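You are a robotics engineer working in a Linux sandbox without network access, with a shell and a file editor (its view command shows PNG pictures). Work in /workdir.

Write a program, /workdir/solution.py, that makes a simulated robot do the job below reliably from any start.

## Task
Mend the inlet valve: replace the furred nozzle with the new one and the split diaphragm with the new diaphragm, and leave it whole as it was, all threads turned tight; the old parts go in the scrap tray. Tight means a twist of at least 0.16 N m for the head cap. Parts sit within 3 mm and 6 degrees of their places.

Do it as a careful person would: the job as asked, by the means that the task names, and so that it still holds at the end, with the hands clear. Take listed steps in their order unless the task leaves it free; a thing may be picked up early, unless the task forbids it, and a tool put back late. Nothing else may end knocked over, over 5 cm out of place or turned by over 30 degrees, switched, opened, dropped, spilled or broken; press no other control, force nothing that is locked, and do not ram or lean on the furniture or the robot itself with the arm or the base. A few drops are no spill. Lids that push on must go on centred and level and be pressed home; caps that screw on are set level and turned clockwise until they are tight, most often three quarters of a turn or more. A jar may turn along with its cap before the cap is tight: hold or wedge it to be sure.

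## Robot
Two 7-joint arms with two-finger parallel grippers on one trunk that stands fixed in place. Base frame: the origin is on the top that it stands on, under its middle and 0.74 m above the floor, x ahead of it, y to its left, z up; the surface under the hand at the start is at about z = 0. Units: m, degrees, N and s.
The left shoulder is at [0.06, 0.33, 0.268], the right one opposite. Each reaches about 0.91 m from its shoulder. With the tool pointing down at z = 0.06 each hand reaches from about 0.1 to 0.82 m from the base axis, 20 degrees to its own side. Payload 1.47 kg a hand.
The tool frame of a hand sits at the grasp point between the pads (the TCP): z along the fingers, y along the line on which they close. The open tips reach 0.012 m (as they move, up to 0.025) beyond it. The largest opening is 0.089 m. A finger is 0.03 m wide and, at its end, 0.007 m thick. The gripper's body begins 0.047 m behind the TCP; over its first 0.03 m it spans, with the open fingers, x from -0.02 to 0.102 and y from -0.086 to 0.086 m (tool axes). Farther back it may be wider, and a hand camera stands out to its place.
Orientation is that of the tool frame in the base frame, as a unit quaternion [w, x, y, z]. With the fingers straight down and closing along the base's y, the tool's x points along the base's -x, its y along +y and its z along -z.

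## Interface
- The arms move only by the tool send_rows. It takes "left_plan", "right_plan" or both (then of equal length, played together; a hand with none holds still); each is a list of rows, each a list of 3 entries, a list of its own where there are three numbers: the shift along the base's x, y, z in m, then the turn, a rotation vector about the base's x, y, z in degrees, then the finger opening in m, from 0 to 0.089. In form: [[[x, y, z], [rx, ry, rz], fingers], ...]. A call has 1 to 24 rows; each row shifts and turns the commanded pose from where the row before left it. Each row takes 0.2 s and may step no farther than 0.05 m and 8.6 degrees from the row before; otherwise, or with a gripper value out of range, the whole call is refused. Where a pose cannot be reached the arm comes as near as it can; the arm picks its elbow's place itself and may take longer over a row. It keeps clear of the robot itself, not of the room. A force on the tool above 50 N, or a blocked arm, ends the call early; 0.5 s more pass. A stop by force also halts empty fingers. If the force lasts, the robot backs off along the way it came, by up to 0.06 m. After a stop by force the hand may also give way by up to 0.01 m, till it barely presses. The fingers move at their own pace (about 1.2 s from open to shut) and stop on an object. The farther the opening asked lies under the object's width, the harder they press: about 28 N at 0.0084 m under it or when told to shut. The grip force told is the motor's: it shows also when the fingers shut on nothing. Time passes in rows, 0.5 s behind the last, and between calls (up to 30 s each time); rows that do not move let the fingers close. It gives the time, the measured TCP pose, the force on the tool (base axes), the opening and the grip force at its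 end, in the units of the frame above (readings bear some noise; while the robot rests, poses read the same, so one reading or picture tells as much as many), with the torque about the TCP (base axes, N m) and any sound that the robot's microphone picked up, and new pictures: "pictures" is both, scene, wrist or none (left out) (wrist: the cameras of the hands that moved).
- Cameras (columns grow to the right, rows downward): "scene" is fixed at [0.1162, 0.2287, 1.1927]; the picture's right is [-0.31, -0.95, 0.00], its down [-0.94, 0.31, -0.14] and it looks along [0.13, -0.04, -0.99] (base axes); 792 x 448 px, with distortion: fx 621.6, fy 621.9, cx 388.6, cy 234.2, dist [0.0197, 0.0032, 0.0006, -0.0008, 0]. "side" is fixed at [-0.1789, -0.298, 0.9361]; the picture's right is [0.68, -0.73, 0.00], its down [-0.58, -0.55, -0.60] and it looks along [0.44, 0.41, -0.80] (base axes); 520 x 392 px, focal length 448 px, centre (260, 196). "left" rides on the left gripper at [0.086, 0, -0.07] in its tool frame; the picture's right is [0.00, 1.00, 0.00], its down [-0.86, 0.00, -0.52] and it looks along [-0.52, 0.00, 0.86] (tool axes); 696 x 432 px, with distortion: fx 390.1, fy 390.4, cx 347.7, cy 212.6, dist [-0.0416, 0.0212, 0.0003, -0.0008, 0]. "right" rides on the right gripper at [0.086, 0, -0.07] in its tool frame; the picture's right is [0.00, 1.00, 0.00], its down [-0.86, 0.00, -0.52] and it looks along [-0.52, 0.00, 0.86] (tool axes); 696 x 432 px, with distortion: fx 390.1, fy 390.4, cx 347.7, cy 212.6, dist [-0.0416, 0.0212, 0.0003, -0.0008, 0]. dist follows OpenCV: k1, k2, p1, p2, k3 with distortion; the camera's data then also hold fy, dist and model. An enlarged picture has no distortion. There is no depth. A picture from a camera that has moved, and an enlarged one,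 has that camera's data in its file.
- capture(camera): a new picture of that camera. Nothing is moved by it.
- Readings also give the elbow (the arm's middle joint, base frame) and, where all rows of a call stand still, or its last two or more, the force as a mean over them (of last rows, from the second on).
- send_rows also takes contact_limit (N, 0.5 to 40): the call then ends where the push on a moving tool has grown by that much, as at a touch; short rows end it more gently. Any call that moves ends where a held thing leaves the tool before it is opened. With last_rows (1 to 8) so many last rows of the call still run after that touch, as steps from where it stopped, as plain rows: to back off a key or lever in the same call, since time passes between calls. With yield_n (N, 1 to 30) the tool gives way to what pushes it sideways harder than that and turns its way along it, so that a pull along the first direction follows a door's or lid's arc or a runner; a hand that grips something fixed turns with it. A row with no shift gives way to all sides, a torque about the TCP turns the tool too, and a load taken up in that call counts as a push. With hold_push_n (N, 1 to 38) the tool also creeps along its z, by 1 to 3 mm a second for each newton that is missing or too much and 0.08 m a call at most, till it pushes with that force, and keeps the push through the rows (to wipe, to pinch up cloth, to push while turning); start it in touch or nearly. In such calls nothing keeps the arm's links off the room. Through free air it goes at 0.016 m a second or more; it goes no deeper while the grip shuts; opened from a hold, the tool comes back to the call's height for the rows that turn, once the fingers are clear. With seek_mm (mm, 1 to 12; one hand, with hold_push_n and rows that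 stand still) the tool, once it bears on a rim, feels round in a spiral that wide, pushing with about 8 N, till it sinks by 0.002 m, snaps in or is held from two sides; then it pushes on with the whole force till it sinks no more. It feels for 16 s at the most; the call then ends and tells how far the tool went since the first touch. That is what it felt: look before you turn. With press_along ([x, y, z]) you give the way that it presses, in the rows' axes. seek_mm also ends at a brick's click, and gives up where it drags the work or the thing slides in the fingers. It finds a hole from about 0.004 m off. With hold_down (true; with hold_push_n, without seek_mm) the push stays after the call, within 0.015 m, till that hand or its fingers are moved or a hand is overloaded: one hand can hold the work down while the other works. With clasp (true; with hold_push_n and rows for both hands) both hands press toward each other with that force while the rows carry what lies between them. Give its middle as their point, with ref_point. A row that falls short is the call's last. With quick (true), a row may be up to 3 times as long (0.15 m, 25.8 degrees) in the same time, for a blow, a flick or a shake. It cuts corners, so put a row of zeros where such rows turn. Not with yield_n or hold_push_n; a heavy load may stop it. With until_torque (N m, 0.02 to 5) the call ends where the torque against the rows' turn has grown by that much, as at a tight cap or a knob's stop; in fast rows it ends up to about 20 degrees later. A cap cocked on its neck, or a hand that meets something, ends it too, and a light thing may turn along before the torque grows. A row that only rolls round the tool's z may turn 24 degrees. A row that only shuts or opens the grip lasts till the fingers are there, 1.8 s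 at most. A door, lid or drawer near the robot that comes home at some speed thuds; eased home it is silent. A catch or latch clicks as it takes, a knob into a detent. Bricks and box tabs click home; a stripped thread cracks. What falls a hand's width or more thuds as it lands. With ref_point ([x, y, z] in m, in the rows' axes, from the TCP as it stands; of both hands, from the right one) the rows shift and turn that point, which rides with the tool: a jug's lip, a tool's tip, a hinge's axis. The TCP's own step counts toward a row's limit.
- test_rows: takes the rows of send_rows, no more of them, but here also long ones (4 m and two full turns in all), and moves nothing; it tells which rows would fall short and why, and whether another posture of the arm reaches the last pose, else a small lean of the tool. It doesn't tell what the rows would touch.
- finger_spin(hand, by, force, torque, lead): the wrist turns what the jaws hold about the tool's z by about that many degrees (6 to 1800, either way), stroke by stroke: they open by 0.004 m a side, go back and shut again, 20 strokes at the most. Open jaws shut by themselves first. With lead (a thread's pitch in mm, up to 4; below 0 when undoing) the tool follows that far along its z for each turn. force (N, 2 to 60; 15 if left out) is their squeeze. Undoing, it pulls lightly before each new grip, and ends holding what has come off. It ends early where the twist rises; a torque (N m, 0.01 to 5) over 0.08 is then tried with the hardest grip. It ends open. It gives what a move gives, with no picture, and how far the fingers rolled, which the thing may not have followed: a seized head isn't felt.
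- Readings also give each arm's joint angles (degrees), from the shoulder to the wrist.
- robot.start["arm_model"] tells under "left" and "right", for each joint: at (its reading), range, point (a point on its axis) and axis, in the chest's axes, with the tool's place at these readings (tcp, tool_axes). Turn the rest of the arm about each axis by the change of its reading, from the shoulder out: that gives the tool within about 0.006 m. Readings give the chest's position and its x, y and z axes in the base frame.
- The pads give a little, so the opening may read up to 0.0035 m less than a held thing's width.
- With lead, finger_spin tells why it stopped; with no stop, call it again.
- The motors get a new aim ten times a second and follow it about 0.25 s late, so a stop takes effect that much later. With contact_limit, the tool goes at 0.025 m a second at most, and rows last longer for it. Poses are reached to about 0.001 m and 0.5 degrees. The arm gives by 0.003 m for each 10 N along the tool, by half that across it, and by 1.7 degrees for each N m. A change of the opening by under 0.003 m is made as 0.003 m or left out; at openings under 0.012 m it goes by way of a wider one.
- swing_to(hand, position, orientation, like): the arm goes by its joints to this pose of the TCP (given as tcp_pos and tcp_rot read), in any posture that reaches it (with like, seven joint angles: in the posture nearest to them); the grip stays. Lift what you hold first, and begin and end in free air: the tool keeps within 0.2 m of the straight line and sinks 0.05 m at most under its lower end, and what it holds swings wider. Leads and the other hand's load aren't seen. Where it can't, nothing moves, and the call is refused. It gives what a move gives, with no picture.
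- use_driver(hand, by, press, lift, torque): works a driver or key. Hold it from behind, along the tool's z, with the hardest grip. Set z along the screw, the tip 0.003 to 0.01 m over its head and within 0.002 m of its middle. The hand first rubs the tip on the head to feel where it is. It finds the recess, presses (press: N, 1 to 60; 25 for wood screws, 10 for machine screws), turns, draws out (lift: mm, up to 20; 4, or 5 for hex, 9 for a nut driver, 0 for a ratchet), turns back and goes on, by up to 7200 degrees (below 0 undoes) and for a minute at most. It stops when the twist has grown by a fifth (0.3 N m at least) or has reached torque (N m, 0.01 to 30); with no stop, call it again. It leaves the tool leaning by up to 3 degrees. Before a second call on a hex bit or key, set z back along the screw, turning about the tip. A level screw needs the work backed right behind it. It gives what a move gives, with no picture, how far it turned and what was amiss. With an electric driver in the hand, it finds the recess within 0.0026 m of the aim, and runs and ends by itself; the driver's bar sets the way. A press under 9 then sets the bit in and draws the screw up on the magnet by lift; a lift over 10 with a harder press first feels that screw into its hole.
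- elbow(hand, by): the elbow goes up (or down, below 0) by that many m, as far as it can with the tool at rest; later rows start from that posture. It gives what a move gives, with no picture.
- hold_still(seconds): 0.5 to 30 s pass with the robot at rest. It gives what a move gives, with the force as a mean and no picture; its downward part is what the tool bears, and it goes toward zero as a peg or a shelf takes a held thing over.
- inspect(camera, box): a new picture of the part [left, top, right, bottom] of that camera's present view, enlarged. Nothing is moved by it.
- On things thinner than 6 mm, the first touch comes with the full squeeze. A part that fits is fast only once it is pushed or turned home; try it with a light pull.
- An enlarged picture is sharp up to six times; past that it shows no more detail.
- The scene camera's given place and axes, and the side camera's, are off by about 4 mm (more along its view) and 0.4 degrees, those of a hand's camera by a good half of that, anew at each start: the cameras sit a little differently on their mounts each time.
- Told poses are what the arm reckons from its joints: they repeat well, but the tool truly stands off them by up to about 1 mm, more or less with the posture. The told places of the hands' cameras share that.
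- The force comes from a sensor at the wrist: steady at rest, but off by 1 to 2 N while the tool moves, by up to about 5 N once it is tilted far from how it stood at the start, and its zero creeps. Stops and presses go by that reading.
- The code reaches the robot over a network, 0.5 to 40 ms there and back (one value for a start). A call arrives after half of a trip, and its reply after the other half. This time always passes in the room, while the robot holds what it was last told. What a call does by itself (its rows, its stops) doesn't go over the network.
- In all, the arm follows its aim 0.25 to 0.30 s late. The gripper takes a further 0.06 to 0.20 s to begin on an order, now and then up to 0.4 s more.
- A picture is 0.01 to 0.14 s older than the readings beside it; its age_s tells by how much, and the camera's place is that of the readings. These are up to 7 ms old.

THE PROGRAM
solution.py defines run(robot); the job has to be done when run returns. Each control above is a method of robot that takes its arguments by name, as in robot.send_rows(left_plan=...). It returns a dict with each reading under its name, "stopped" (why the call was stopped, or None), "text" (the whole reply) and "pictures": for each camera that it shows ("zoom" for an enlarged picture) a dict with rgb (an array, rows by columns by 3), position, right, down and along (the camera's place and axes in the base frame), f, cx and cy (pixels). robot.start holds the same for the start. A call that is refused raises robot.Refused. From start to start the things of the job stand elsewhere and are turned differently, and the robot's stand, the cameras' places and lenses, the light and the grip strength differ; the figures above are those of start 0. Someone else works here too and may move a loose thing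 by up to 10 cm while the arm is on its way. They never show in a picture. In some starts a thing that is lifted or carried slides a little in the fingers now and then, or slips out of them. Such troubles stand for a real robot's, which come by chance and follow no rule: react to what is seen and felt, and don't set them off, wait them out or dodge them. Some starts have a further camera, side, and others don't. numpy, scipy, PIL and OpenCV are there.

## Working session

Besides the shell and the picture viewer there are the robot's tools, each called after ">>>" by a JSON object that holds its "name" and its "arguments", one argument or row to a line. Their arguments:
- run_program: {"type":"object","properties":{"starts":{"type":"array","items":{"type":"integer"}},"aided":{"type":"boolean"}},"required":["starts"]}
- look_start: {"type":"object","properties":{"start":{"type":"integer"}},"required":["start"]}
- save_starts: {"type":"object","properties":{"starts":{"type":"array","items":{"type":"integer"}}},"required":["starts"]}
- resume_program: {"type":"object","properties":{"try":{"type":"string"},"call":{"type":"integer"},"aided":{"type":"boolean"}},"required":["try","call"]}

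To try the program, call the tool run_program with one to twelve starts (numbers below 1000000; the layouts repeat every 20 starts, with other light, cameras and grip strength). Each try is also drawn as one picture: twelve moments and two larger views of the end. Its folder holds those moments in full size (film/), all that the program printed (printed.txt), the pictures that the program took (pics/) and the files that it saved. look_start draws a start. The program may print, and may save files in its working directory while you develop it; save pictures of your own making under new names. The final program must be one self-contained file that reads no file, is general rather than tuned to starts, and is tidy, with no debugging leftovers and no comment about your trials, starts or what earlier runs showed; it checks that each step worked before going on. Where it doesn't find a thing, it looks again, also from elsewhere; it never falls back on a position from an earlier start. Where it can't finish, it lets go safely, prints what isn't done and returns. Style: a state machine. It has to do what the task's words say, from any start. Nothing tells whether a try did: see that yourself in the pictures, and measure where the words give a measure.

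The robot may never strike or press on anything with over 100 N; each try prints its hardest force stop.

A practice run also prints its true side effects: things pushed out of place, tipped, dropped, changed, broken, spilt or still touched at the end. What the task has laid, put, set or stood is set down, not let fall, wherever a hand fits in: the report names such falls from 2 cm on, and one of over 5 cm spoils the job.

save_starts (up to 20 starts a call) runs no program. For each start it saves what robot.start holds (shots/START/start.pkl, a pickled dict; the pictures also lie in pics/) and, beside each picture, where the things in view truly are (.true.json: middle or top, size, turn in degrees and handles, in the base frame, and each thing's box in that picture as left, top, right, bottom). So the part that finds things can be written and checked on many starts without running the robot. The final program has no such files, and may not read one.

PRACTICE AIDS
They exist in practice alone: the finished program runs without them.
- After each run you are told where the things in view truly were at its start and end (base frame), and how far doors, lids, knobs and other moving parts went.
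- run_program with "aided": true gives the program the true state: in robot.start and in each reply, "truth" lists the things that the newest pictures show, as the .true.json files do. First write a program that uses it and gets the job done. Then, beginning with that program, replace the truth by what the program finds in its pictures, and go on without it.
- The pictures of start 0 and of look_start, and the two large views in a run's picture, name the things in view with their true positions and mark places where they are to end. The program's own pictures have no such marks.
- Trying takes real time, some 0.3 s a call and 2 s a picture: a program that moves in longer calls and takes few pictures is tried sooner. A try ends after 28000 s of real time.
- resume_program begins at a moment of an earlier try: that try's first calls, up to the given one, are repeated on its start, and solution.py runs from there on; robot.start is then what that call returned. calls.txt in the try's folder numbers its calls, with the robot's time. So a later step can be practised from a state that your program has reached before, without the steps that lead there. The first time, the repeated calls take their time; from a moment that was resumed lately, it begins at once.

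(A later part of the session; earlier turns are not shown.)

```bash
cd /workdir; cat src/p2_models.py; cat dev/tail.py dev/inj2.py dev/lib.py
```

```text
# --------------------------------------------------------------------------------------------- models
# The valve's frame lies on the table under the cap's axis, with the float towards -y.
# A loose part's frame lies at its foot, with z along its axis.

FORK = Shape(
    Box((-9.3, 9.3), (-68, -52), (79, 169)),
    Box((-9.4, -4.4), (-68, -52), (169, 184), bevel=0.8),
    Box((4.4, 9.4), (-68, -52), (169, 184), bevel=0.8),
    Box((-9, 9), (-72, -48), (163, 173), drawn=""))
BODY = Shape(
    Round(19.5, (90, 110), drawn=""),
    Round(21, (110, 122), drawn="side top"),
    Round(12.3, (122, 125.5), bore=6.3, drawn="top"))
BASE = Shape(
    Box((-45, 45), (-218, 50), (0, 6)),
    Round(21, (6, 8), drawn="top"),
    Round(19, (8, 24), drawn=""),
    Round(11, (24, 90), drawn="side"),
    Box((-5, 5), (0, 37), (50, 108), drawn=""),
    Box((-4, 4), (-52, 0), (72, 96), drawn=""),
    Round(8, (6, 105), at=(0, -155), drawn="side"),
    Box((-21, 21), (-190, -120), (105, 110)))
NOZZLE = Shape(
    Round(5.6, (0, 12.5), drawn="foot side"),
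    Round(8, (12.5, 22.6)),
    Round((8, 3.5), (22.6, 27), bore=1.5, drawn="side top"))
RING = Shape(
    Round(19.2, (0, 19), bore=13),
    Round(19.5, (19, 22), bore=16.5, drawn="side top"))
DIAPHRAGM = Shape(
    Round(16, (0, 3)),
    Round(6, (3, 13)))
CAP = Shape(
    Round(25.5, (0, 33), drawn="foot"),
    Round((25.5, 23.6), (33, 37.5), drawn="top"),
    Round(11, (37.5, 48.5)),
    Round(3.5, (48.5, 58.5), drawn="foot side"),
    Round((3.5, 2.7), (58.5, 59.2), drawn="top"))
PIN = Shape(
    Round(6.4, (0, 14)),
    Round(2.5, (14, 38.5), drawn="foot side"),
    Round((2.5, 1.2), (38.5, 42), drawn="side top"))
FLOAT = Box((-38.5, 55), (-27, 27), (0, 53), bevel=10)
FLOAT_ARM = Shape(
    FLOAT,
    Box((-153, 19.5), (-4.05, 4.05), (63, 72.8), bevel=0.7),
    Box((-95, -79), (-4.05, 4.05), (60, 74.2), bevel=0.7),
    Box((1, 15), (-3.5, 3.5), (53, 63), drawn=""))
TRAY = Shape(
    Box((-75, 75), (-55, 55), (0, 4), drawn=""),
    *(Box((-75, 75), (side * 52, side * 55), (0, 30), drawn="x") for side in (-1, 1)),
    *(Box((side * 72, side * 75), (-55, 55), (0, 30), drawn="y") for side in (-1, 1)))
BLOCK = Shape(Box((-55, 55), (-30, 30), (0, 18)))
LEAFLET = Shape(
    Box((-210, 210), (-96, 96), (0, 2), drawn="x y"),
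    Box((-210, 210), (0, 2), (0, 297), frame=shift(y=-96 * MM) @ turn(X, -27)),
    Box((-142, 142), (-20, 96), (0, 130), drawn=""))
ROBOT = Shape(
    Round(52, (0, 95)),
    Box((-110, 75), (-26, 26), (90, 112)),
    Box((-28, 15), (-20, 20), (0, 700), frame=shift(z=0.11) @ turn(Y, -12)),
    *(Round(radius, z, at=(60, side * 330)) for side in (-1, 1) for radius, z in ((65, (0, 12)), (52, (12, 330)))))
WALL = Shape(Box((0, 100), (-1000, 1000), (0, 1000), drawn=""))
PALM = Shape(
    Box((-24, 24), (-50, 50), (-75, -47)),
    Box((-38, 38), (-48, 48), (-150, -75)),
    Box((-58, -30), (-25, 25), (-112, -73)),
    Box((68, 104), (-16, 16), (-90, -52)),
    Box((30, 86), (-6, 6), (-125, -75)),
    Round(45, (-290, -150)))


def fingertip(opening):
    """How far the fingertips reach beyond the TCP."""
    return np.interp(opening / MM, (0, 13, 20, 30, 40, 55, 70, 89),
                     (23.8, 25.0, 24.8, 24.6, 23.8, 21.7, 18.3, 11.1)) * MM


@lru_cache(maxsize=None)
def fingers(opening):
    """Both fingers in the tool's frame: pad, backing plate, rib, hinge and links."""
    gap, tip = opening / 2 / MM, fingertip(opening) / MM
    return Shape(*(Box((-half, half), (side * inner, side * outer), z, drawn=drawn)
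                   for side in (-1, 1) for half, inner, outer, z, drawn in (
        (15, gap, gap + 2, (tip - 39, tip - 1), "x z"),
        (16, gap + 2, gap + 7, (tip - 40, tip), "x z"),
        (10, gap + 7, gap + 13, (tip - 40, tip - 11), ""),
        (12, gap + 2, gap + 21, (tip - 55, tip - 35), ""),
        (10, gap + 2, 50 + 0.82 * gap, (-75, tip - 48), ""))))


class Seat(NamedTuple):
    """A part's place in the valve, in the valve's frame."""
    pose: np.ndarray
    depth: float                  # how far the part goes in
    play: float                   # how far from its place it may show
    host: Shape                   # what shows where the seat is
    mouth: tuple                  # the middle of the seat's opening
    way: np.ndarray = Z           # the direction in which the part comes out
    sight: tuple = (0.015, 0.0)   # the tool's x and y at which the mouth shows past the held part
    short: float = 5 * MM         # how far short of its place a touch may come when the part is in
    askew: float = 0.0            # the tilt, in degrees, that shows it to be caught on the rim, if that can happen
    lean: float = 90.0            # how far the tool may lean for the camera still to judge where the seat is


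NOZZLE_POSE, RING_POSE, DIAPHRAGM_POSE, CAP_POSE = (shift(z=z * MM) for z in (113, 122, 141, 112.4))
FLOAT_POSE = shift(0, -0.147, 0.110) @ turn(Z, -90)
PIN_POSE = shift(-0.0245, -0.06, 0.177) @ turn(Y, 90)
CAP_TURNS, CAP_LEAD = 4, 2.5 * MM

NOZZLE_SEAT = Seat(NOZZLE_POSE, 12 * MM, 2 * MM, BODY, (0, 0, 0.125))
RING_SEAT = Seat(RING_POSE, 18 * MM, 2 * MM, Shape(*BODY.solids, *NOZZLE.at(NOZZLE_POSE)), (0, 0, 0.125))
DIAPHRAGM_SEAT = Seat(DIAPHRAGM_POSE, 3 * MM, 2.2 * MM, Shape(*RING.at(RING_POSE)), (0, 0, 0.144), askew=3.7, lean=35)
CAP_SEAT = Seat(raised(CAP_POSE, CAP_TURNS * CAP_LEAD), 32 * MM, 4.5 * MM,
                Shape(*BODY.solids, *RING.at(RING_POSE), *DIAPHRAGM.at(DIAPHRAGM_POSE)), (0, 0, 0.144))
FLOAT_SEAT = Seat(FLOAT_POSE, 14 * MM, 3 * MM, FORK, (0, -0.06, 0.18), sight=(0.06, 0.03))
PIN_SEAT = Seat(PIN_POSE, 27 * MM, 2.5 * MM,
                Shape(*FORK.solids, *FLOAT_ARM.at(FLOAT_POSE)[1:]), (0, -0.06, 0.18), way=-X, short=2 * MM)
TRAY_FLOOR = 4 * MM
STAND = Shape(*BASE.solids, *BODY.solids, *FORK.solids)
WHOLE_VALVE = Shape(*STAND.solids, *CAP.at(CAP_POSE), *FLOAT_ARM.at(FLOAT_POSE), *PIN.at(PIN_POSE))


class Thing:
    """Something on the table, and where it is believed to be.

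    colour is that of its patch, which is the whole shape unless given. outline is a solid whose top is
    looked for while the thing stands upright.
    """

    def __init__(self, name, shape, colour, outline=None, patch=None):
        self.name, self.shape, self.colour, self.outline = name, shape, colour, outline
        self.patch = patch or shape
        self.radius = length(shape.size) / 2
        self.slack = (max(self.radius / 15 / MM, 4),) * 2 + (0, 0, 0, 3)    # for a fit where it is believed to rest
        self.pose = None
        self.measured = False     # whether the pose is good enough to work by

    @property
    def middle(self):
        return apply(self.pose, self.shape.middle)


class Grip:
    """A way to hold a part; sizes are given in mm.

    In the given frame the fingers close along y on a width, between two heights, and enough of that span
    should lie on the pads. The tool comes from above, turned about y by one of the pitches and about z by
    one of the flips, at places that are step apart. The hand has to keep off the solid avoid. When held,
    the width reads less by give.
    """

    def __init__(self, width, between, enough, frame=np.eye(4), pitches=range(-180, 180, 15), flips=(0,), step=3,
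                 avoid=None, give=0.5):
        self.width, self.between, self.enough, self.step = (np.multiply(v, MM) for v in (width, between, enough, step))
        self.frame, self.pitches, self.flips, self.avoid = frame, pitches, flips, avoid
        self.opening, self.squeeze = self.width + 13 * MM, max(self.width - 10 * MM, 3 * MM)
        self.held, self.soft = self.width - give * MM, give > 1


def by_the_ends(shape):
    return Grip(shape.size[2] / MM, (-2, 2), 4, shift(*shape.middle) @ turn(Y, -90) @ turn(Z, 90), (0,), (0, 180))


class Kind(NamedTuple):
    """A kind of loose part. Tilts are in degrees, about y for a round part and about x for the float arm."""
    shape: Shape
    seat: Seat
    grips: tuple             # the usual one first
    rests: tuple             # the tilts at which it lies still, the usual one first
    tips: tuple = ()         # tilts from which it falls into its usual rest
    is_round: bool = True
    patch: Shape = None


KINDS = {
    "nozzle": Kind(NOZZLE, NOZZLE_SEAT,
                   (Grip(16, (12.5, 22.5), 9), Grip(16, (12.5, 22.5), 9, pitches=(-30, -26, 26, 30), step=1),
                    by_the_ends(NOZZLE)), (0, 90)),
    "ring": Kind(RING, RING_SEAT, (Grip(39, (0, 22), 14), by_the_ends(RING)), (0, 90, 180), (30,)),
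    "diaphragm": Kind(DIAPHRAGM, DIAPHRAGM_SEAT,
                      (Grip(12, (3, 13), 7, avoid=DIAPHRAGM.solids[0], give=1.5), Grip(32, (0, 3), 3, give=4.5)),
                      (0, 135, 180), (50,)),
    "cap": Kind(CAP, CAP_SEAT, (Grip(51, (4, 33), 22), by_the_ends(CAP)), (0, 90), (30,)),
    "pin": Kind(PIN, PIN_SEAT, (Grip(13, (0, 14), 11), by_the_ends(PIN)), (90, 0), (50,)),
    "float": Kind(FLOAT_ARM, FLOAT_SEAT,
                  (Grip(54, (12, 43), 20, np.eye(4), (-15, 0, 15), (0, 180), avoid=FLOAT_ARM.solids[1]),
                   *(Grip(9.8, (-4, 4), 8, shift(-0.06, 0, 0.068) @ turn(X, side), (0,), (0, 180), avoid=FLOAT)
                     for side in (-90, 90))),
                  (0, 90), (26,), is_round=False, patch=Shape(FLOAT))}


class Part(Thing):
    """A loose part of the valve."""

    def __init__(self, name, kind, colour):
        self.kind = kind = KINDS[kind]
        super().__init__(name, kind.shape, colour, patch=kind.patch)
        self.seat, self.is_round = kind.seat, kind.is_round
        self.grip = kind.grips[0]     # the grip in use
        self.fitted = False           # whether it is in its seat
        self.suspect = False          # whether it has to come out of its seat to be fitted anew
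        self.remedy = None            # the state that it has to go through before it can go where it belongs
        self.misses = 0               # how often in a row it has not been got off the table
        self.sought = []              # the points at which it has been looked for in vain

    def alike(self, pose):
        """All poses in which it looks the same as in this one."""
        if not self.is_round:
            return pose[None]
        axis = pose[:3, 2]
        level = unit(np.cross(Z, axis) if 1 < angle(axis, Z) < 179 else np.cross(axis, X))
        pose = pose.copy()
        pose[:3, :2] = np.column_stack([np.cross(level, axis), level])
        return np.array([pose @ turn(Z, spin) for spin in range(0, 360, 15)])

    def resting(self, tilts, yaws=range(0, 360, 15)):
        """Its poses on the table, with its middle over the origin, when tipped either way by each of the tilts."""
        poses = [turn(Z, yaw) @ turn(Y if self.is_round else X, tilt) @ shift(*-self.shape.middle)
                 for tilt in sorted({wrapped(side * tilt) for tilt in tilts for side in (-1, 1)}) for yaw in yaws]
        return [raised(pose, -apply(pose, self.shape.corners)[:, 2].min()) for pose in poses]

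    def settled(self, pose, levels):
        """The pose made exact where the part seems to lie still on one of the levels, or None."""
        middle, pose = apply(pose, self.shape.middle), self.alike(pose)[0]
        rest = min(self.resting(self.kind.rests, [0]), key=lambda rest: angle(rest[2, :3], pose[2, :3]))
        up, height = pose[:3, :3] @ rest[2, :3], apply(rest, self.shape.middle)[2]
        level = min(levels, key=lambda level: abs(level + height - middle[2]))
        if angle(up, Z) > 7 or abs(level + height - middle[2]) > 4 * MM:
            return None
        return placed((*middle[:2], level + height), aligning(up, Z) @ pose) @ shift(*-self.shape.middle)


# ======== development logging (not part of the final program)
import time as _time, traceback as _tb, functools as _ft, pickle as _pk
_log = open('log.txt', 'w', buffering=1)
_print = print
np.set_printoptions(precision=1, suppress=True, linewidth=200)
_S = dict(t=0.0, truth={}, depth=0, job=None, t0=_time.process_time(), n=0, tt={})
def L(*a): _print(f"{_S['t']:6.1f} c{_S['n']:<4d}{_time.process_time()-_S['t0']:4.0f}s", '  ' * _S['depth'], *a, file=_log)
def print(*a): L('PRINT', *a); _print(f"[{_S['t']:.0f}]", *a)
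class _Spy:
    def __init__(s, r): s._r = r; s.start = r.start; s.Refused = r.Refused; s._see(r.start)
    def _see(s, rep):
        _S['t'] = rep.get('time_s', _S['t'])
        _S['text'] = rep.get('text', '')
        t = rep.get('truth')
        if t:
            for x in (t['things'] if isinstance(t, dict) else t):
                if 'centre' in x: _S['truth'][x['name']] = x; _S['tt'][x['name']] = _S['n']
        if rep.get('stopped') and not any(x in rep['stopped'] for x in ('as much as', 'it sank and', 'torque grew')): L('STOP', rep['stopped'])
        for k in rep:
            if 'fall short' in k: L('SHORT', k, rep[k], {q: v for q, v in rep.items() if q not in (k, 'text', 'pictures', 'stopped', 'truth')})
        snd = [k for k in rep if 'sound' in k or 'heard' in k]
        for k in snd: L('SOUND', k, rep[k])
    def __getattr__(s, name):
        f = getattr(s._r, name)
        def g(**k):
            _S['n'] += 1
            rep = f(**k); s._see(rep); return rep
        return g
def _err(part, pose):
    t = _S['truth'].get(part.name)
    if t is None or pose is None: return 'no truth'
    m = apply(pose, part.shape.middle)
    stale = '' if _S['n'] - _S['tt'][part.name] < 1 else f" (old {_S['n'] - _S['tt'][part.name]})"
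    return f"err {(m - t['centre']) * 1000} tilt {angle(pose[:3, 2], Z):.0f}/{t.get('tilt')} yaw {heading(pose[:3, 0]):.1f}|{heading(pose[:3, 2]):.0f}/{t['yaw']}{stale}"
def _wrap(cls, name, post=None, pre=None):
    f = getattr(cls, name)
    @_ft.wraps(f)
    def g(*a, **k):
        if pre: pre(*a, **k)
        _S['depth'] += 1
        try: r = f(*a, **k)
        finally: _S['depth'] -= 1
        if post: post(r, *a, **k)
        return r
    setattr(cls, name, g)
_fits = []
_enc = {}
def _sh(shape):
    if id(shape) not in _enc: _enc[id(shape)] = (shape, [(type(x).__name__, x.__dict__) for x in shape.solids])
    return _enc[id(shape)][1]
def _pfit(r, s, shape, pose, views, slack, *a, **k):
    _S['fit'] = s; s.k = len(_fits)
    _fits.append(dict(n=_S['n'], t=_S['t'], shape=_sh(shape), start=pose, pose=s.pose, slack=slack, axes=s.axes, support=s.support, scene=[(_sh(x), q) for x, q in s.scene], truth=dict(_S['truth']),
        views=[dict(key=int(v.rgb.sum()), pose=v.pose, tint=v.tint, screen=[(_sh(x), q) for x, q in v.screen]) for v in views]))
_wrap(Fit, '__init__', _pfit)
def _F(): f = _S['fit']; return f"#{f.k} sup {f.support:.2f} share {f.share:.2f} merit {getattr(f, 'merit', -1):.2f} moved {f.offset * f.slack}"
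def _plook(v, h, *a, **k): v.t = _S['t']
_wrap(Hand, 'look', _plook)
def _pol(h, pose): return f"{h.side} p={pose[:3, 3] * 1000} az,spin,lean={h.arm.polar(pose)[[0, 3, 4, 5]].round()}"
def _verr():
    b = _S['job'].bench; t = _S.get('V')
    return f"valve err {(b.valve.pose[:2, 3] - t) * 1000} yaw {heading(b.valve.pose[:3, 0]):.2f}" if t is not None else ''
def _ploc(r, b, th, views):
    if th is b.valve and 'head cap' in _S['truth']: _S['V'] = np.round(np.array(_S['truth']['head cap']['centre'][:2]) / 0.005) * 0.005
    L('locate', th.name, r, None if th.pose is None else th.pose[:2, 3] * 1000, _verr() if th is b.valve and r else '')
_wrap(Bench, 'locate', _ploc)
_wrap(Hand, 'calibrate', lambda r, h, v: L('calibrate', h.side, _F(), h.tint * 100))
_wrap(Bench, 'measure', lambda r, *a: _S.setdefault('M', []).append(r))
_wrap(Bench, 'examine', lambda r, b, p, pt: L('examined', p.name, r, f'#{_S["k0"]}..', ' '.join(f"{angle(x.pose[:3, 2], Z):.0f}:{x.merit:.2f}" for x in _S.pop('M', [])), f"[{len(_fits) - _S['k0']} fits, best {max([x['merit'] for x in _fits[_S['k0']:]], default=0):.2f}]", _err(p, p.pose)), lambda b, p, pt: (L('examine', p.name, pt * 1000), _S.__setitem__('k0', len(_fits))))
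_wrap(Hand, 'can_follow', lambda r, h, p, *a: r or L('cannot', _pol(h, p[-1])))
_wrap(Planner, 'shove', lambda r, pl, p: L('shove', r[0] and (_pol(pl.hand, r[0][0]), (r[0][1] - r[0][0])[:2, 3] * 1000, round(r[0][2] * 1000)), round(r[1], 1)))
_wrap(Fitter, 'bring', lambda r, f, p, c: L('place', _pol(r[0], r[1] @ inverse(r[0].hold)), f'tilt {angle(r[1][:3, 2], Z):.0f}'))
_wrap(Fitter, 'choose', lambda r, f, p, s, g: L('choose' if len(s.poses) < 25 else 'stage', p.name, r and _pol(r.hand, r.tool) + f" hold {apply(inverse(r.tool) @ r.start, p.shape.middle) * 1000} pitch {angle(r.tool[:3, 2], -r.start[:3, 2]):.0f} w{r.grip.width * 1000:.0f} cost {r.cost:.1f}"))
_wrap(Fitter, 'sight_seat', lambda r, f, h, p: L('sight_seat', p.name, _F(), _verr()))
_wrap(Fitter, 'sight_loose', lambda r, f, h, p: L('sight_loose', p.name, _F(), _err(p, p.pose)))
_wrap(Fitter, 'sight_load', lambda r, f, h: L('sight_load', h.load.name, _F(), _err(h.load, h.pose @ h.hold), '' if h.hold is _S['hold'] else '| CHANGED from ' + _err(h.load, h.pose @ _S['hold'])), lambda f, h: _S.__setitem__('hold', h.hold))
def _pcs(r, b, p, v):
    k = len(_fits) - 1; ask = ''
    if tuple(_fits[k]['slack']) == (4, 4, 0, 8, 8, 0): ask = f"askew {angle(_fits[k]['pose'][:3, 2], Z):.1f}"; k -= 1
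    f, h = _fits[k - 1], _fits[k]
    L('seated', p.name, p.fitted, 'SUSPECT' if p.suspect else '', ask, f"#{k - 1} sup {f['support']:.2f} merit {_S['merit']:.2f} host {h['support']:.2f}/{_S['fit'].share:.2f}", 'off', (f['pose'] - h['pose'] @ p.seat.pose)[:2, 3] * 1000, (f['pose'] - f['start'])[:2, 3] * 1000, _err(p, f['pose']))
_wrap(Bench, 'check_seat', _pcs)
_wrap(Bench, 'sighting', lambda r, *a, **k: (_S.__setitem__('merit', r.merit), _fits[-1].update(merit=r.merit, name=a[1].name, colour=a[1].colour)))
def _pse(h):
    if not h.settled and _S.get('state') is State.TIGHTEN: _S['want'] = True
_wrap(Hand, 'settle', lambda r, h: _S.pop('want', 0) and _S.setdefault('T', []).append((round(_S['job'].fitter.turns_in(_S['job'].bench.cap), 2), int(h.width > 0.055), float(h.torque[2]))), _pse)
_wrap(Fitter, 'tighten', lambda r, f, c: L('torques', ' '.join(f"{a}{'o' if b else ':'}{c * 100:.0f}" for a, b, c in _S.pop('T'))))
_wrap(Hand, 'close_on', lambda r, h, p: p.name == 'head cap' and _S.get('quiet') or L('closed', p.name, f'w={h.width * 1000:.1f} F={h.force}'))
_wrap(Hand, 'feel', lambda r, h, g, *a: L('feel', r, 'left', (h.pose[:3, 3] - g[:3, 3]) * 1000, 'F', h.force, _pol(h, h.pose)))
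def _ptw(r, f, h, g, a, b, *x, **k): _S['quiet'] = True; r and L('twist', round(a), round(b), r, f'T={h.torque[2]:.3f} F={h.force} turns={f.turns_in(f.bench.cap):.2f}')
_wrap(Fitter, 'twist', _ptw)
_wrap(Hand, 'seek', lambda r, h, d: L('seek', h.pose[:3, 3] * 1000, 'F', h.force, _S['text'][-260:].replace('\n', ' ') if _VERBOSE else ''))
def _snap(job, key):
    b = job.bench
    d = dict(start=_S['start'], n=_S['n'], V=_S.get('V'), bare=b.bare, extent=b.extent, thread=job.fitter.thread.name,
             things=[{k: v for k, v in t.__dict__.items() if k in ('pose', 'fitted', 'measured', 'suspect')} for t in b.things],
             hands=[{**{k: v for k, v in h.__dict__.items() if k in ('aim', 'opening', 'mount', 'tint', 'hold')}, 'load': h.load and h.load.name} for h in b.hands])
    _snaps[_S['n']] = _snaps[key] = d
def _compat(b, d):
    b.extent = np.percentile(PLAN[b.bare], (0.02, 99.98), axis=0)
    if len(d['things']) == 12: d['things'].insert(4, dict(pose=shift(b.extent[1, 0])))
_snaps = {}
def run(robot):
    spy = _Spy(robot)
    if _RESUME:
        d = _pk.load(open(f'/workdir/runs/{_RESUME[0]}/snaps.pkl', 'rb'))[_RESUME[1]]
        spy.start = d['start']; _S['V'] = d['V']; _S['n'] = d['n']
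    _S['start'] = {k: v for k, v in spy.start.items() if k != 'pictures'}
    _S['start']['pictures'] = {k: spy.start['pictures'][k] for k in ('left', 'right')}
    job = _S['job'] = Job(spy)
    if _RESUME:
        b = job.bench; b.bare = d['bare']; _compat(b, d); rep = spy.hold_still(seconds=0.5); job.surveyed = True; job.fitter.thread = Thread[d['thread']]
        for t, x in zip(b.things + b.hands, d['things'] + d['hands']): t.__dict__.update(x)
        for h in b.hands: h.note(rep); h.load = next((p for p in b.parts if p.name == h.load), None)
    for st, act in list(job.actions.items()):
        def g(th, st=st, act=act):
            L('==', st.name, th.name); _S['quiet'] = False; _S['state'] = st; _snap(job, f'{st.name} {th.name}')
            if _STOP and _STOP(st, th): raise KeyboardInterrupt
            try: return act(th)
            except Trouble:
                if 'fit' in _S: L('last fit', _F())
                raise
        job.actions[st] = g
    try: job.run()
    except KeyboardInterrupt: pass
    except Exception: L(_tb.format_exc()); _print(_tb.format_exc()[-600:])
    import resource; L('rss', resource.getrusage(0).ru_maxrss // 1024)
    _pk.dump(_fits, open('fits.pkl', 'wb')); _pk.dump(_snaps, open('snaps.pkl', 'wb'))
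_RESUME = _STOP = None
_VERBOSE = False
# practice only: lets go of a carried part on the way, to exercise the recovery
_P = 0.3
_SPARED = [98235904, 107711729]
_tv, _go = Bench.travel, Hand.go
def _rng():
    if 'rng' not in _S: _S['rng'] = np.random.default_rng(int(_S['start']['pictures']['left']['rgb'].sum()))
    return _S['rng']
def _tv2(b, h, goal, *onward):
    _S['drop'] = h if h.load and int(_S['start']['pictures']['left']['rgb'].sum()) not in _SPARED and _S.setdefault('drops', []).count(h.load.name) < 1 and len(_S['drops']) < 4 and _rng().random() < _P else None
    try: return _tv(b, h, goal, *onward)
    finally: _S['drop'] = None
def _go2(h, path, **k):
    if _S.get('drop') is h and len(path) > 3:
        _S['drop'] = None; _S['drops'].append(h.load.name)
        i = int(_rng().integers(1, len(path) - 1))
        h.follow(path[:i]); sq = h.opening; h.opening = h.load.grip.width + 0.008
        L('DROP', h.load.name, 'at', apply(h.pose @ h.hold, h.load.shape.middle) * 1000, f'row {i}/{len(path)}')
        plan, h.aim = h.rows(path[i:i + 2]); h.note(h.robot.send_rows(**plan)); h.robot.hold_still(seconds=1.0)
        h.set_fingers(sq)
        L('STILL HELD'); path = path[i + 1:]
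    return _go(h, path, **k)
Bench.travel, Hand.go = _tv2, _go2
import sys, json, glob, pickle, time, os
import numpy as np, cv2
src=''.join(open(f).read() for f in sorted(glob.glob('/workdir/src/p[1-9]*.py')))
exec(compile(src,'solution','exec'),globals())
np.set_printoptions(precision=2,suppress=True,linewidth=170)
def pic(f):
    c=json.load(open(f[:-4]+'.json')); c['rgb']=cv2.imread(f)[:,:,::-1].copy(); return c
def load(run,n):
    return pic(glob.glob(f'/workdir/runs/{run}*/pics/{n:03d}_*.png')[0])
def draw(view,scene,sc=1.0,gamma=1.0,occ=None):
    im=(255*(view.rgb[:,:,::-1]/255.)**gamma).astype(np.uint8)
    im=cv2.resize(im,None,fx=sc,fy=sc,interpolation=cv2.INTER_CUBIC)
    for shape,pose in scene:
        m=apply(pose,shape.middle)
        try: p,_=shape.edges(apply(inverse(pose),view.eye),max(5/sc/view.scale(m),0.0002))
        except ValueError: continue
        p=apply(pose,p); ok=view.shows(p,scene if occ is None else occ)
        for u,v in (view.project(p[ok])+0.5)*sc-0.5:
            cv2.circle(im,(int(u*16),int(v*16)),10,(0,255,0),-1,cv2.LINE_AA,4)
    return im
def mont(ims,cols,f='/tmp/a.png'):
    h=max(i.shape[0] for i in ims); w=max(i.shape[1] for i in ims)
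    ims=[cv2.copyMakeBorder(i,0,h-i.shape[0],0,w-i.shape[1],0) for i in ims]
    while len(ims)%cols: ims.append(ims[0]*0)
    cv2.imwrite(f,np.vstack([np.hstack(ims[i:i+cols]) for i in range(0,len(ims),cols)]))
def rel(a,b):
    return np.r_[(b[:3,3]-a[:3,3])*1000,turn_between(a,b)]
def survey_dir(n): return f'/workdir/runs/{"011" if n<10 else "012"}_start{n}'
def truth(n):
    T={}
    for f in glob.glob(f'/workdir/shots/{n}/pics/*.true.json'):
        for t in json.load(open(f))['things']:
            if 'centre' in t or t['name'] not in T: T[t['name']]=t
    return T
NOM=shift(0.086,0,-0.070)@turn(Y,-31.13)@turn(Z,90)
TOLD={'left':shift(0.0857,0.0003,-0.0702)@turn(Y,-31.13)@turn(Z,90),'right':shift(0.0857,0.0003,-0.0707)@turn(Y,-31.13)@turn(Z,90)}
_m={}
def mount(n,h):
    if (n,h) not in _m:
        fs=sorted(glob.glob(f'{survey_dir(n)}/pics/*_{h}.png'))[:3]
        f=Fit(fingers(0.0888),np.eye(4),[View(pic(x),NOM) for x in fs],(8,8,8,.3,.3,.3))
        _m[n,h]=inverse(f.pose)@NOM
    return _m[n,h]
def cview(p,n,h,g=None):
    tcp=View(p).pose@inverse(TOLD[h])
    v=View(p,tcp@mount(n,h),[] if g is None else [(fingers(g),tcp)]); v.tcp=tcp
    return v
def escore(view,shape,pose,scene,sig_mm):
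    m=apply(pose,shape.middle); sc=view.scale(m)
    p,t=shape.edges(apply(inverse(pose),view.eye),max(4/sc,0.0005))
    if not len(p): return 0
    p,t=apply(pose,p),t@pose[:3,:3].T
    ok=view.shows(p,list(scene)+[(shape,pose)]); p,t=p[ok],t[ok]
    if len(p)<3: return 0
    px=view.project(p); a=unit(view.project(p+1e-4*t)-px); n=np.column_stack([-a[:,1],a[:,0]])
    d=np.column_stack([2*n[:,0]**2-1,2*n.prod(1)])
    s=max(0.8,sig_mm*MM*sc); o=np.arange(-np.ceil(3*s),np.ceil(3*s)+1)
    f=sample(view.edges,px[:,None]+o[:,None]*n[:,None])
    e=np.maximum(2*np.einsum('nmi,ni->nm',f,d)-np.hypot(f[...,0],f[...,1]),0)
    return (np.minimum((e*np.exp(-.5*(o/s)**2)).sum(1),0.8)-0.25).sum()
def tune(make,P,items,sweeps=((0.8,1.0),(0.4,0.4),(0.25,0.15)),slack=(2,2,2,.3,.3,.3),fixed=()):
    """items: list of [view,pose,scene]"""
    for sig,st in sweeps:
        for it in items:
            if slack: it[1]=Fit(make(**P),it[1],[it[0]],it[3] if len(it)>3 else slack,it[2]).pose
        for k in P:
            if k in fixed: continue
            vals=P[k]+st*np.arange(-3,4)
            sc=[sum(escore(it[0],make(**{**P,k:x}),it[1],it[2],sig) for it in items) for x in vals]
            P[k]=round(float(vals[np.argmax(np.array(sc)-0.01*np.abs(np.arange(-3,4)))]),2)
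        print(P,round(max(sc)),flush=True)
    return P
_truth=truth
def truth(n):
    T=_truth(n)
    for k,nm,x,y,a in ((0,'leaflet',.519,.473,-89),(0,'spares block',.267,.379,-100),(6,'leaflet',.521,.479,-74),(2,'spares block',.172,.263,-117),(4,'spares block',.198,-.029,-95),(5,'spares block',.267,.333,-66),(11,'spares block',.294,.161,-89),(12,'spares block',.305,.164,-81),(15,'spares block',.189,.075,-127),(16,'spares block',.233,.2,-63),(18,'spares block',.266,.246,-63)):
        if k==n: T[nm]={'centre':[x,y,0],'yaw':a}
    if 'centre' not in T['scrap tray']: T['scrap tray']['centre']=T['scrap tray']['top']
    return T
def tpose(t): return shift(*t['centre'][:2])@turn(Z,t['yaw'])
def sviews(n):
    out=[]
    for h in ('left','right'):
        for f in sorted(glob.glob(f'{survey_dir(n)}/pics/*_{h}.png'))[:3]: out.append(cview(pic(f),n,h,0.0888))
    return out

def tinted(vs):
    for grp in (vs[:len(vs)//2],vs[len(vs)//2:]):
        t=np.median(np.vstack([v.tones[v.unscreened][::7] for v in grp]),0)[:2]
        for v in grp: v.tint=t
    return vs

def _mk(enc):
    out=[]
    for n,d in enc:
        o=object.__new__({'Box':Box,'Round':Round}[n]); o.__dict__.update(d); out.append(o)
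    return Shape(*out)
class Rec:
    def __init__(s,run):
        s.d=sorted(glob.glob(f'/workdir/runs/{run}*'))[-1] if not run.startswith('/') else run
        s.f=pickle.load(open(s.d+'/fits.pkl','rb'))
        kf=s.d+'/keys.pkl'
        if not os.path.exists(kf): pickle.dump({int(cv2.imread(f).sum()):f for f in glob.glob(s.d+'/pics/*.png')},open(kf,'wb'))
        s.keys=pickle.load(open(kf,'rb'))
    def __getitem__(s,k):
        r=dict(s.f[k]); r['shape']=_mk(r['shape']); r['scene']=[(_mk(x),q) for x,q in r['scene']]
        r['views']=[View(pic(s.keys[v['key']]),v['pose'],[(_mk(x),q) for x,q in v['screen']],v['tint']) for v in r['views']]
        r['frame']=np.eye(4); r['frame'][:3,:3]=r['axes']
        return r
def show(r,pose=None,sc=0.6,gamma=0.7,tag=''):
    out=[]
    for v in r['views']:
        sp=[(r['shape'],r['pose'] if pose is None else pose)]
        im=draw(v,sp,sc,gamma,sp+r['scene']); cv2.putText(im,tag,(3,14),0,0.5,(0,255,255),1); out.append(im)
    return out
def restore(run,key):
    d=pickle.load(open(sorted(glob.glob(f'/workdir/runs/{run}*'))[-1]+'/snaps.pkl','rb'))[key]
    class R: Refused=Trouble
    r=R(); r.start=d['start']; job=Job(r); b=job.bench; b.bare=d['bare']
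    b.extent = np.percentile(PLAN[b.bare], (0.02, 99.98), axis=0)
    if len(d['things']) == 12: d['things'].insert(4, dict(pose=shift(b.extent[1, 0])))
    for t,x in zip(b.things+b.hands,d['things']+d['hands']): t.__dict__.update(x)
    for h in b.hands: h.pose=h.aim; h.load=next((p for p in b.parts if p.name==h.load),None)
    return job
```

```bash
cd /workdir; cat src/p4_arm.py; cat dev/sub.py dev/lg.sh; dev/lg.sh 024_start72 "== FIT head cap" 40 220
```

```text
# ----------------------------------------------------------------------------------------------- arms

WIDE_OPEN, LOOKING = 0.089, 0.06


class Arm:
    """The kinematics of one arm, with the elbow up.

    Its polar coordinates are the azimuth, radius and height of the TCP about the shoulder, the spin of the
    tool, which is 0 with the camera outwards, and two numbers for the tool's lean.
    """

    def __init__(self, start, side, tool):
        model = start["arm_model"][side]
        chest = np.array(start["chest axes"]).T
        self.points = np.array(model["point"]) @ chest.T + start["chest position"]
        self.axes = unit(np.array(model["axis"]) @ chest.T)
        self.at, self.limits, self.tool = np.array(model["at"]), np.array(model["range"]), tool
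        self.base, self.hand_length = self.points[0, :2], -apply(inverse(tool), self.points[5])[2]
        self.inward = -np.sign(self.base[1])
        self.refused = []     # poses that it was found not to reach

    def polar(self, poses):
        offset, x, z = poses[..., :2, 3] - self.base, poses[..., :3, 0], poses[..., :3, 2]
        levelled = x[..., :2] + z[..., :2] * x[..., 2:] / np.maximum(1 - z[..., 2:], 1e-6)
        azimuth, spin, towards = (np.degrees(np.arctan2(v[..., 1], v[..., 0])) for v in (offset, levelled, z))
        lean, towards = np.degrees(np.arccos(np.clip(-z[..., 2], -1, 1))), np.radians(towards - azimuth)
        return np.stack([azimuth, np.linalg.norm(offset, axis=-1), poses[..., 2, 3], wrapped(spin - azimuth),
                         lean * np.sin(towards), -lean * np.cos(towards)], -1)

    def pose(self, azimuth, radius, height, spin=0.0, *lean):
        return (shift(*self.base, height) @ turn(Z, azimuth) @ shift(radius) @ turn([*(lean or (0, 0)), 0])
                @ turn(Z, spin) @ turn(X, 180))

    def sweep(self, start, end, step):
        """Poses after start, up to end, along a line in polar coordinates."""
        a, b = self.polar(start), self.polar(end)
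        count = 1
        while True:
            poses = [self.pose(*(a + (b - a) * k / count)) for k in range(count + 1)]
            excess = max(max(apart(p, q) / step, length(turn_between(p, q)) / 8) for p, q in zip(poses, poses[1:]))
            if excess <= 1 and np.abs(b - a).max() < 30 * count:
                return poses[1:]
            count = max(int(count * excess), count) + 1

    def awkwardness(self, poses, spun=True):
        """A first guess at how badly each of the poses suits the arm, with or without regard to their spin."""
        azimuth, radius, _, spin, *lean = self.polar(poses).T
        lean, spin = np.hypot(*lean), np.abs(spin) * spun
        stretch = np.linalg.norm(poses[..., :3, 3] - self.hand_length * poses[..., :3, 2] - self.points[0], axis=-1).T
        other_arm = np.linalg.norm(poses[..., :2, 3] - self.base * (1, -1), axis=-1).T
        refusals = sum(np.linalg.norm(poses[..., :3, 3] - bad[:3, 3], axis=-1).T < 0.1 for bad in self.refused)
        cost = ((lean / 40) ** 2 + spin / 900 + np.maximum(spin - 115, 0) / 40
                + np.maximum(azimuth * self.inward - 60, 0) / 15 + 25 * np.maximum(0.34 - other_arm, 0)
                + 15 * np.maximum(0.29 - stretch, 0) + 6 * np.maximum(stretch - 0.52, 0) + 0.4 * refusals)
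        beyond = (lean > 66) | (spin > 152) | (radius < 0.13) | (other_arm < 0.18) | (stretch < 0.235) | (stretch > 0.7)
        return np.where(beyond, np.inf, cost)

    def chain(self, joints):
        """The tool's pose, and a point and the axis of each joint."""
        pose, points, axes = np.eye(4), [], []
        for point, axis, change in zip(self.points, self.axes, joints - self.at):
            points.append(apply(pose, point))
            axes.append(pose[:3, :3] @ axis)
            pose = pose @ shift(*point) @ turn(axis, change) @ shift(*-point)
        return pose @ self.tool, np.array(points), np.array(axes)

    def solve(self, pose):
        """Joint angles well within their limits that give the pose, or None."""
        if any(apart(pose, bad) < 0.025 and length(turn_between(pose, bad)) < 20 for bad in self.refused):
            return None
        azimuth, _, _, spin, _, _ = self.polar(pose)
        joints = np.array([azimuth * self.inward, 0, 0, 90, 0, 90, -spin * self.inward])
        for _ in range(40):
            tool, points, axes = self.chain(joints)
            error = np.concatenate([pose[:3, 3] - tool[:3, 3], 0.3 * np.radians(turn_between(tool, pose))])
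            if length(error) < 0.5 * MM:
                within = (joints > self.limits[:, 0] + 7) & (joints < self.limits[:, 1] - 7)
                return joints if within.all() else None
            slope = np.hstack([np.cross(axes, tool[:3, 3] - points), 0.3 * axes]).T
            slope[:, 2] = 0
            step = np.degrees(slope.T @ np.linalg.solve(slope @ slope.T + 1e-4 * np.eye(6), error))
            joints = joints + step * min(1.0, 25 / np.abs(step).max())
        return None

    def wrist(self, joints):
        """Points along the middle of the forearm's outer half and of the wrist."""
        points = self.chain(joints)[1]
        return np.vstack([np.linspace(points[3], points[5], 9)[4:], (points[5] + points[6]) / 2])


class Hand:
    """One arm's gripper, force sensor and camera. aim is the commanded pose, and pose the measured one."""

    def __init__(self, robot, side):
        self.robot, self.side = robot, side
        self.note(robot.start)
        self.arm = Arm(robot.start, side, self.pose)
        self.aim, self.opening = self.pose, WIDE_OPEN
        self.lens = robot.start["pictures"][side]
        self.mount = inverse(self.pose) @ View(self.lens).pose
        self.tint = (0.0, 0.0)
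        self.load = self.hold = None      # the part in the fingers, and its pose in the tool's frame
        self.home = self.arm.pose(-55 * self.arm.inward, 0.42, 0.42)
        self.home_joints = self.arm.solve(self.home).tolist()

    @property
    def idle(self):
        return apart(self.aim, self.home) < 0.01

    def note(self, reply):
        w, x, y, z = reply[self.side + "_tcp_rot"]
        self.pose = shift(*reply[self.side + "_tcp_pos"])
        self.pose[:3, :3] = Rotation.from_quat([x, y, z, w]).as_matrix()
        self.width = reply[self.side + "_grip_width"]
        self.force, self.torque = np.array(reply[self.side + "_ft_force"]), np.array(reply[self.side + "_torque"])
        self.settled = False

    def settle(self):
        if not self.settled:
            self.note(self.robot.hold_still(seconds=0.5))
            self.settled = True

    def rows(self, path):
        """Rows through the poses, and the aim that they leave after the robot's rounding."""
        rows, aim = [], self.aim
        for pose in path:
            step, spin = np.round(pose[:3, 3] - aim[:3, 3], 4), np.round(turn_between(aim, pose), 1)
            rows.append([step.tolist(), spin.tolist(), round(float(self.opening), 4)])
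            aim = stepped(aim, step, spin)
        return {self.side + "_plan": rows}, aim

    def can_follow(self, path, onward):
        picks = np.linspace(len(path) - 1, 0, min(len(path), 20)).round().astype(int)[::-1]
        reply = self.robot.test_rows(**self.rows([*(path[k] for k in picks), *onward])[0])
        return not any("would fall short" in key for key in reply)

    def follow(self, path, **limits):
        """Goes through the poses, one a row. Tells whether something stopped it."""
        for first in range(0, len(path), 24):
            plan, self.aim = self.rows(path[first:first + 24])
            reply = self.robot.send_rows(**plan, **limits)
            self.note(reply)
            if reply["stopped"]:
                self.aim = self.pose
            self.check_load()
            if reply["stopped"]:
                return True
        return False

    def go(self, path, **limits):
        """Follows a path through free air."""
        if self.follow(path, **limits):
            raise Trouble(f"the {self.side} hand met something on its way")
        for _ in range(3):
            if apart(self.pose, path[-1]) < 1.5 * MM and length(turn_between(self.pose, path[-1])) < 1.0:
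                return
            if self.settled:
                self.aim = self.pose
                self.follow(line(self.aim, path[-1], 0.01), contact_limit=10)
            self.settle()
        if apart(self.pose, path[-1]) > 4 * MM or length(turn_between(self.pose, path[-1])) > 2.5:
            self.aim = self.pose
            raise Trouble(f"the {self.side} hand fell short of its goal")

    def go_straight(self, goal, step=0.02, **limits):
        self.go(line(self.aim, goal, step), **limits)

    def feel(self, goal, force, step=MM):
        """Creeps towards the goal. Tells whether it touched something on the way."""
        return self.follow(line(self.aim, goal, step), contact_limit=force)

    def seek(self, direction):
        """Presses in a direction and feels round until the held part sinks into its seat."""
        plan, _ = self.rows([self.aim])
        self.note(self.robot.send_rows(**plan, hold_push_n=8, seek_mm=4, press_along=np.round(direction, 3).tolist()))
        self.aim = self.pose
        self.check_load()

    def swing_home(self):
        """Takes the home pose by the joints, so that the posture is known too."""
        x, y, z, w = Rotation.from_matrix(self.home[:3, :3]).as_quat().tolist()
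        self.note(self.robot.swing_to(hand=self.side, position=self.home[:3, 3].tolist(), orientation=[w, x, y, z],
                                      like=self.home_joints))
        self.aim = self.home if apart(self.pose, self.home) < 3 * MM else self.pose

    def set_fingers(self, opening):
        self.opening = opening
        self.follow([self.aim])

    def open(self, opening):
        self.load = self.hold = None
        self.set_fingers(opening)

    def close_on(self, part):
        self.set_fingers(part.grip.squeeze)
        if abs(self.width - part.grip.held) > 3.2 * MM:
            self.open(part.grip.opening)
            part.measured = part.fitted
            raise Trouble(f"the fingers did not close on the {part.name}")

    def check_load(self):
        if self.load and self.width < self.load.grip.held - 4 * MM:
            part, part.pose, part.measured = self.load, self.pose @ self.hold, False
            self.load = self.hold = None
            raise Trouble(f"the {part.name} slipped out of the fingers")

    def look(self, point=None, radius=None, past_load=True):
        """A view from the hand's camera, enlarged round the point if one is given."""
        self.settle()
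        camera, screen = self.pose @ self.mount, [(fingers(round(self.width, 4)), self.pose)]
        if self.load and past_load:
            screen.append((self.load.shape, self.pose @ self.hold))
        if point is not None:
            whole = View(self.lens, camera)
            half = np.clip(radius * whole.scale(point), 42, None) * whole.size / whole.size[1]
            if half[1] < 0.4 * whole.size[1]:
                middle = np.clip(whole.project(point), half, whole.size - half - 1)
                box = np.concatenate([middle - half, middle + half]).round().astype(int).tolist()
                zoom = self.robot.inspect(camera=self.side, box=box)["pictures"]["zoom"]
                return View(zoom, camera, screen, self.tint)
        return View(self.robot.capture(camera=self.side)["pictures"][self.side], camera, screen, self.tint)

    def calibrate(self, views):
        """Corrects the camera's mount by where the fingers show, and learns the table's tint."""
        seen = [View({**self.lens, "rgb": view.rgb}, self.mount) for view in views]
        fit = Fit(fingers(round(self.width, 4)), np.eye(4), seen, (10, 10, 10, 0.3, 0.3, 0.3))
        if fit.support < 0.55:
            raise Trouble(f"the {self.side} camera does not show its fingers")
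        correction = inverse(self.mount) @ inverse(fit.pose) @ self.mount
        self.mount = self.mount @ correction
        self.tint = np.median(np.vstack([view.tones[view.unscreened] for view in views]), 0)[:2]
        return [View({**self.lens, "rgb": view.rgb}, view.pose @ correction, view.screen, self.tint) for view in views]
def sub(p,*pairs):
    p='/workdir/'+p; s=open(p).read()
    for a,b in pairs:
        assert a in s,(p,a)
        s=s.replace(a,b)
    open(p,'w').write(s)
#!/bin/bash
# usage: lg.sh run from-pattern lines
sed -n "/${2:-.}/,\$p" /workdir/runs/$1/log.txt | sed 's/merit -1.00 //; s/  */ /g; s/az,spin,lean/a/; s/ -\?0\.\([] ]\)/ 0\1/g' | cut -c1-${4:-190} | head -${3:-50}
 574.5 c342 81s == FIT head cap
 574.5 c342 88s choose head cap right p=[ 559.2 -174.7 31.8] a=[17. -2. 0 0.] hold [ 0 -0. 2.2] pitch 0 w51 cost 0.7
 597.7 c349 89s sight_loose head cap #122 sup 0.83 share 1.00 merit 0.83 moved [ 0 0.1 0 0. 0 -0. ] err [0.2 0.4 0.6] tilt 0/0 yaw -30.0|0/-118.0
 602.7 c352 89s closed head cap w=50.7 F=[0.2 0.1 0.2]
 603.8 c353 89s place right p=[330.2 -24.4 154.2] a=[49. -4. 0 0.] tilt 0
 608.0 c355 89s DROP head cap at [363.8 -46.2 248.3] row 16/19
 608.9 c356 89s SOUND heard thud
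 611.6 c358 89s last fit #122 sup 0.83 share 1.00 merit 0.83 moved [ 0 0.1 0 0. 0 -0. ]
 611.6 c358 89s PRINT Could not fit the head cap: the head cap slipped out of the fingers.
 611.6 c358 89s == FIND head cap
 614.4 c362 89s seated head cap False #123 sup 0.26 merit 0.21 host 0.00/0.00 off [ 5.2 -1.9] [ 5.2 -1.9] err [-313.6 90.7 129. ] tilt 0/134 yaw 0.1|0/-124.0
 614.4 c362 89s examine head cap [318.8 -35.5 248.9]
 622.2 c370 98s examined head cap False #125.. 109:0.08 82:0.08 121:0.08 49:0.06 128:0.10 84:0.07 82:0.11 86:0.06 2:0.10 [27 fits, best 0.83] err [-338.2 106.5 225.9] tilt 0/134 yaw 0.7|-41/-168.0
 634.7 c374 99s examine head cap [313.8 -25.3 25.5]
 648.1 c383 108s examined head cap False #152.. [18 fits, best 0.36] err [-338.2 106.5 225.9] tilt 0/134 yaw 0.7|-41/-168.0
 648.1 c383 108s examine head cap [318.8 -35.5 25.5]
 671.7 c392 120s examined head cap False #170.. 13:0.06 96:0.02 90:0.02 80:0.03 94:0.02 [23 fits, best 0.24] err [-338.2 106.5 225.9] tilt 0/134 yaw 0.7|-41/-168.0
 702.8 c406 121s calibrate left #193 sup 0.89 share 0.93 moved [-0.2 0 0.1 0 0. 0.1] [ 8.4 -17.8]
 723.0 c420 122s calibrate right #194 sup 0.91 share 0.84 moved [ 0 0. 0 0. 0 0.1] [ 6.9 -17.5]
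 723.0 c420 122s examine head cap [ 649.3 -143.2 25.5]
 735.5 c428 129s examined head cap True #195.. 134:0.87 134:0.87 43:0.38 134:0.87 134:0.87 83:0.26 90:0.23 90:0.23 96:0.26 14:0.21 [12 fits, best 0.97] err [0.4 0.7 1.7] tilt 134/134 yaw -119.5|48/-168.0
 735.5 c428 129s == FIT head cap
 735.5 c428 130s choose head cap None
 735.5 c428 130s last fit #206 sup 0.24 share 1.00 merit 0.21 moved [ 1.1 -1.4 -3.5 11.3 -8.7 0 ]
 735.5 c428 130s PRINT Could not fit the head cap: no grip suits the head cap as it is.
 735.5 c428 130s == PUT_ASIDE head cap
 735.5 c428 132s choose head cap None
 735.5 c428 135s choose head cap None
 735.5 c428 138s choose head cap right p=[ 651.9 -142.1 47.9] a=[ 18. 40. -18. 5.] hold [ 9.6 0 21.8] pitch 120 w51 cost 2.2
 735.5 c428 142s stage head cap right p=[ 558.2 -176.5 32.9] a=[ 17. 43. 41. -44.] hold [-5.5 0 5.1] pitch 30 w51 cost 4.1
 735.5 c428 146s choose head cap right p=[ 657.7 -141. 40.9] a=[ 18. -149. -7. 12.] hold [-3.6 0 15.8] pitch 120 w51 cost 4.2
 762.9 c432 147s sight_loose head cap #207 sup 0.98 share 1.00 merit 0.98 moved [-0.5 0.5 0 0. 0 0.5] err [-0. 1.2 1.7] tilt 134/134 yaw -119.0|49/-168.0
 768.0 c435 147s closed head cap w=50.7 F=[-0.2 -1.3 -0.2]
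 769.1 c436 147s place right p=[ 565.7 -166.1 37.2] a=[ 18. 44. -16. 26.] tilt 90
 778.9 c441 148s sight_load head cap #208 sup 0.94 share 1.00 moved [-0.4 -0.1 -0.6 0 -2.7 0 ] err [0.5 1.5 1.5] tilt 90/90 yaw 150.2|-120/-30.0 
 783.2 c443 148s feel True left [0.1 0.1 7.5] F [ 0.3 -2.3 -1.1] right p=[ 565.8 -166. 38.7] a=[ 18. 44. -15. 27.]
 787.1 c447 148s sight_loose head cap #209 sup 0.78 share 1.00 merit 0.78 moved [-1.1 -2.4 0 0. 0 -1.7] err [-1.1 -0.4 -0.5] tilt 90/90 yaw 148.3|-122/-30.0
 787.1 c447 148s == FIT head cap
 787.1 c447 154s choose head cap right p=[ 558.8 -175.9 34.9] a=[ 17. 41. 30. -34.] hold [-7.8 0 5.4] pitch 45 w51 cost 3.3
 787.1 c447 154s last fit #209 sup 0.78 share 1.00 merit 0.78 moved [-1.1 -2.4 0 0. 0 -1.7]
```

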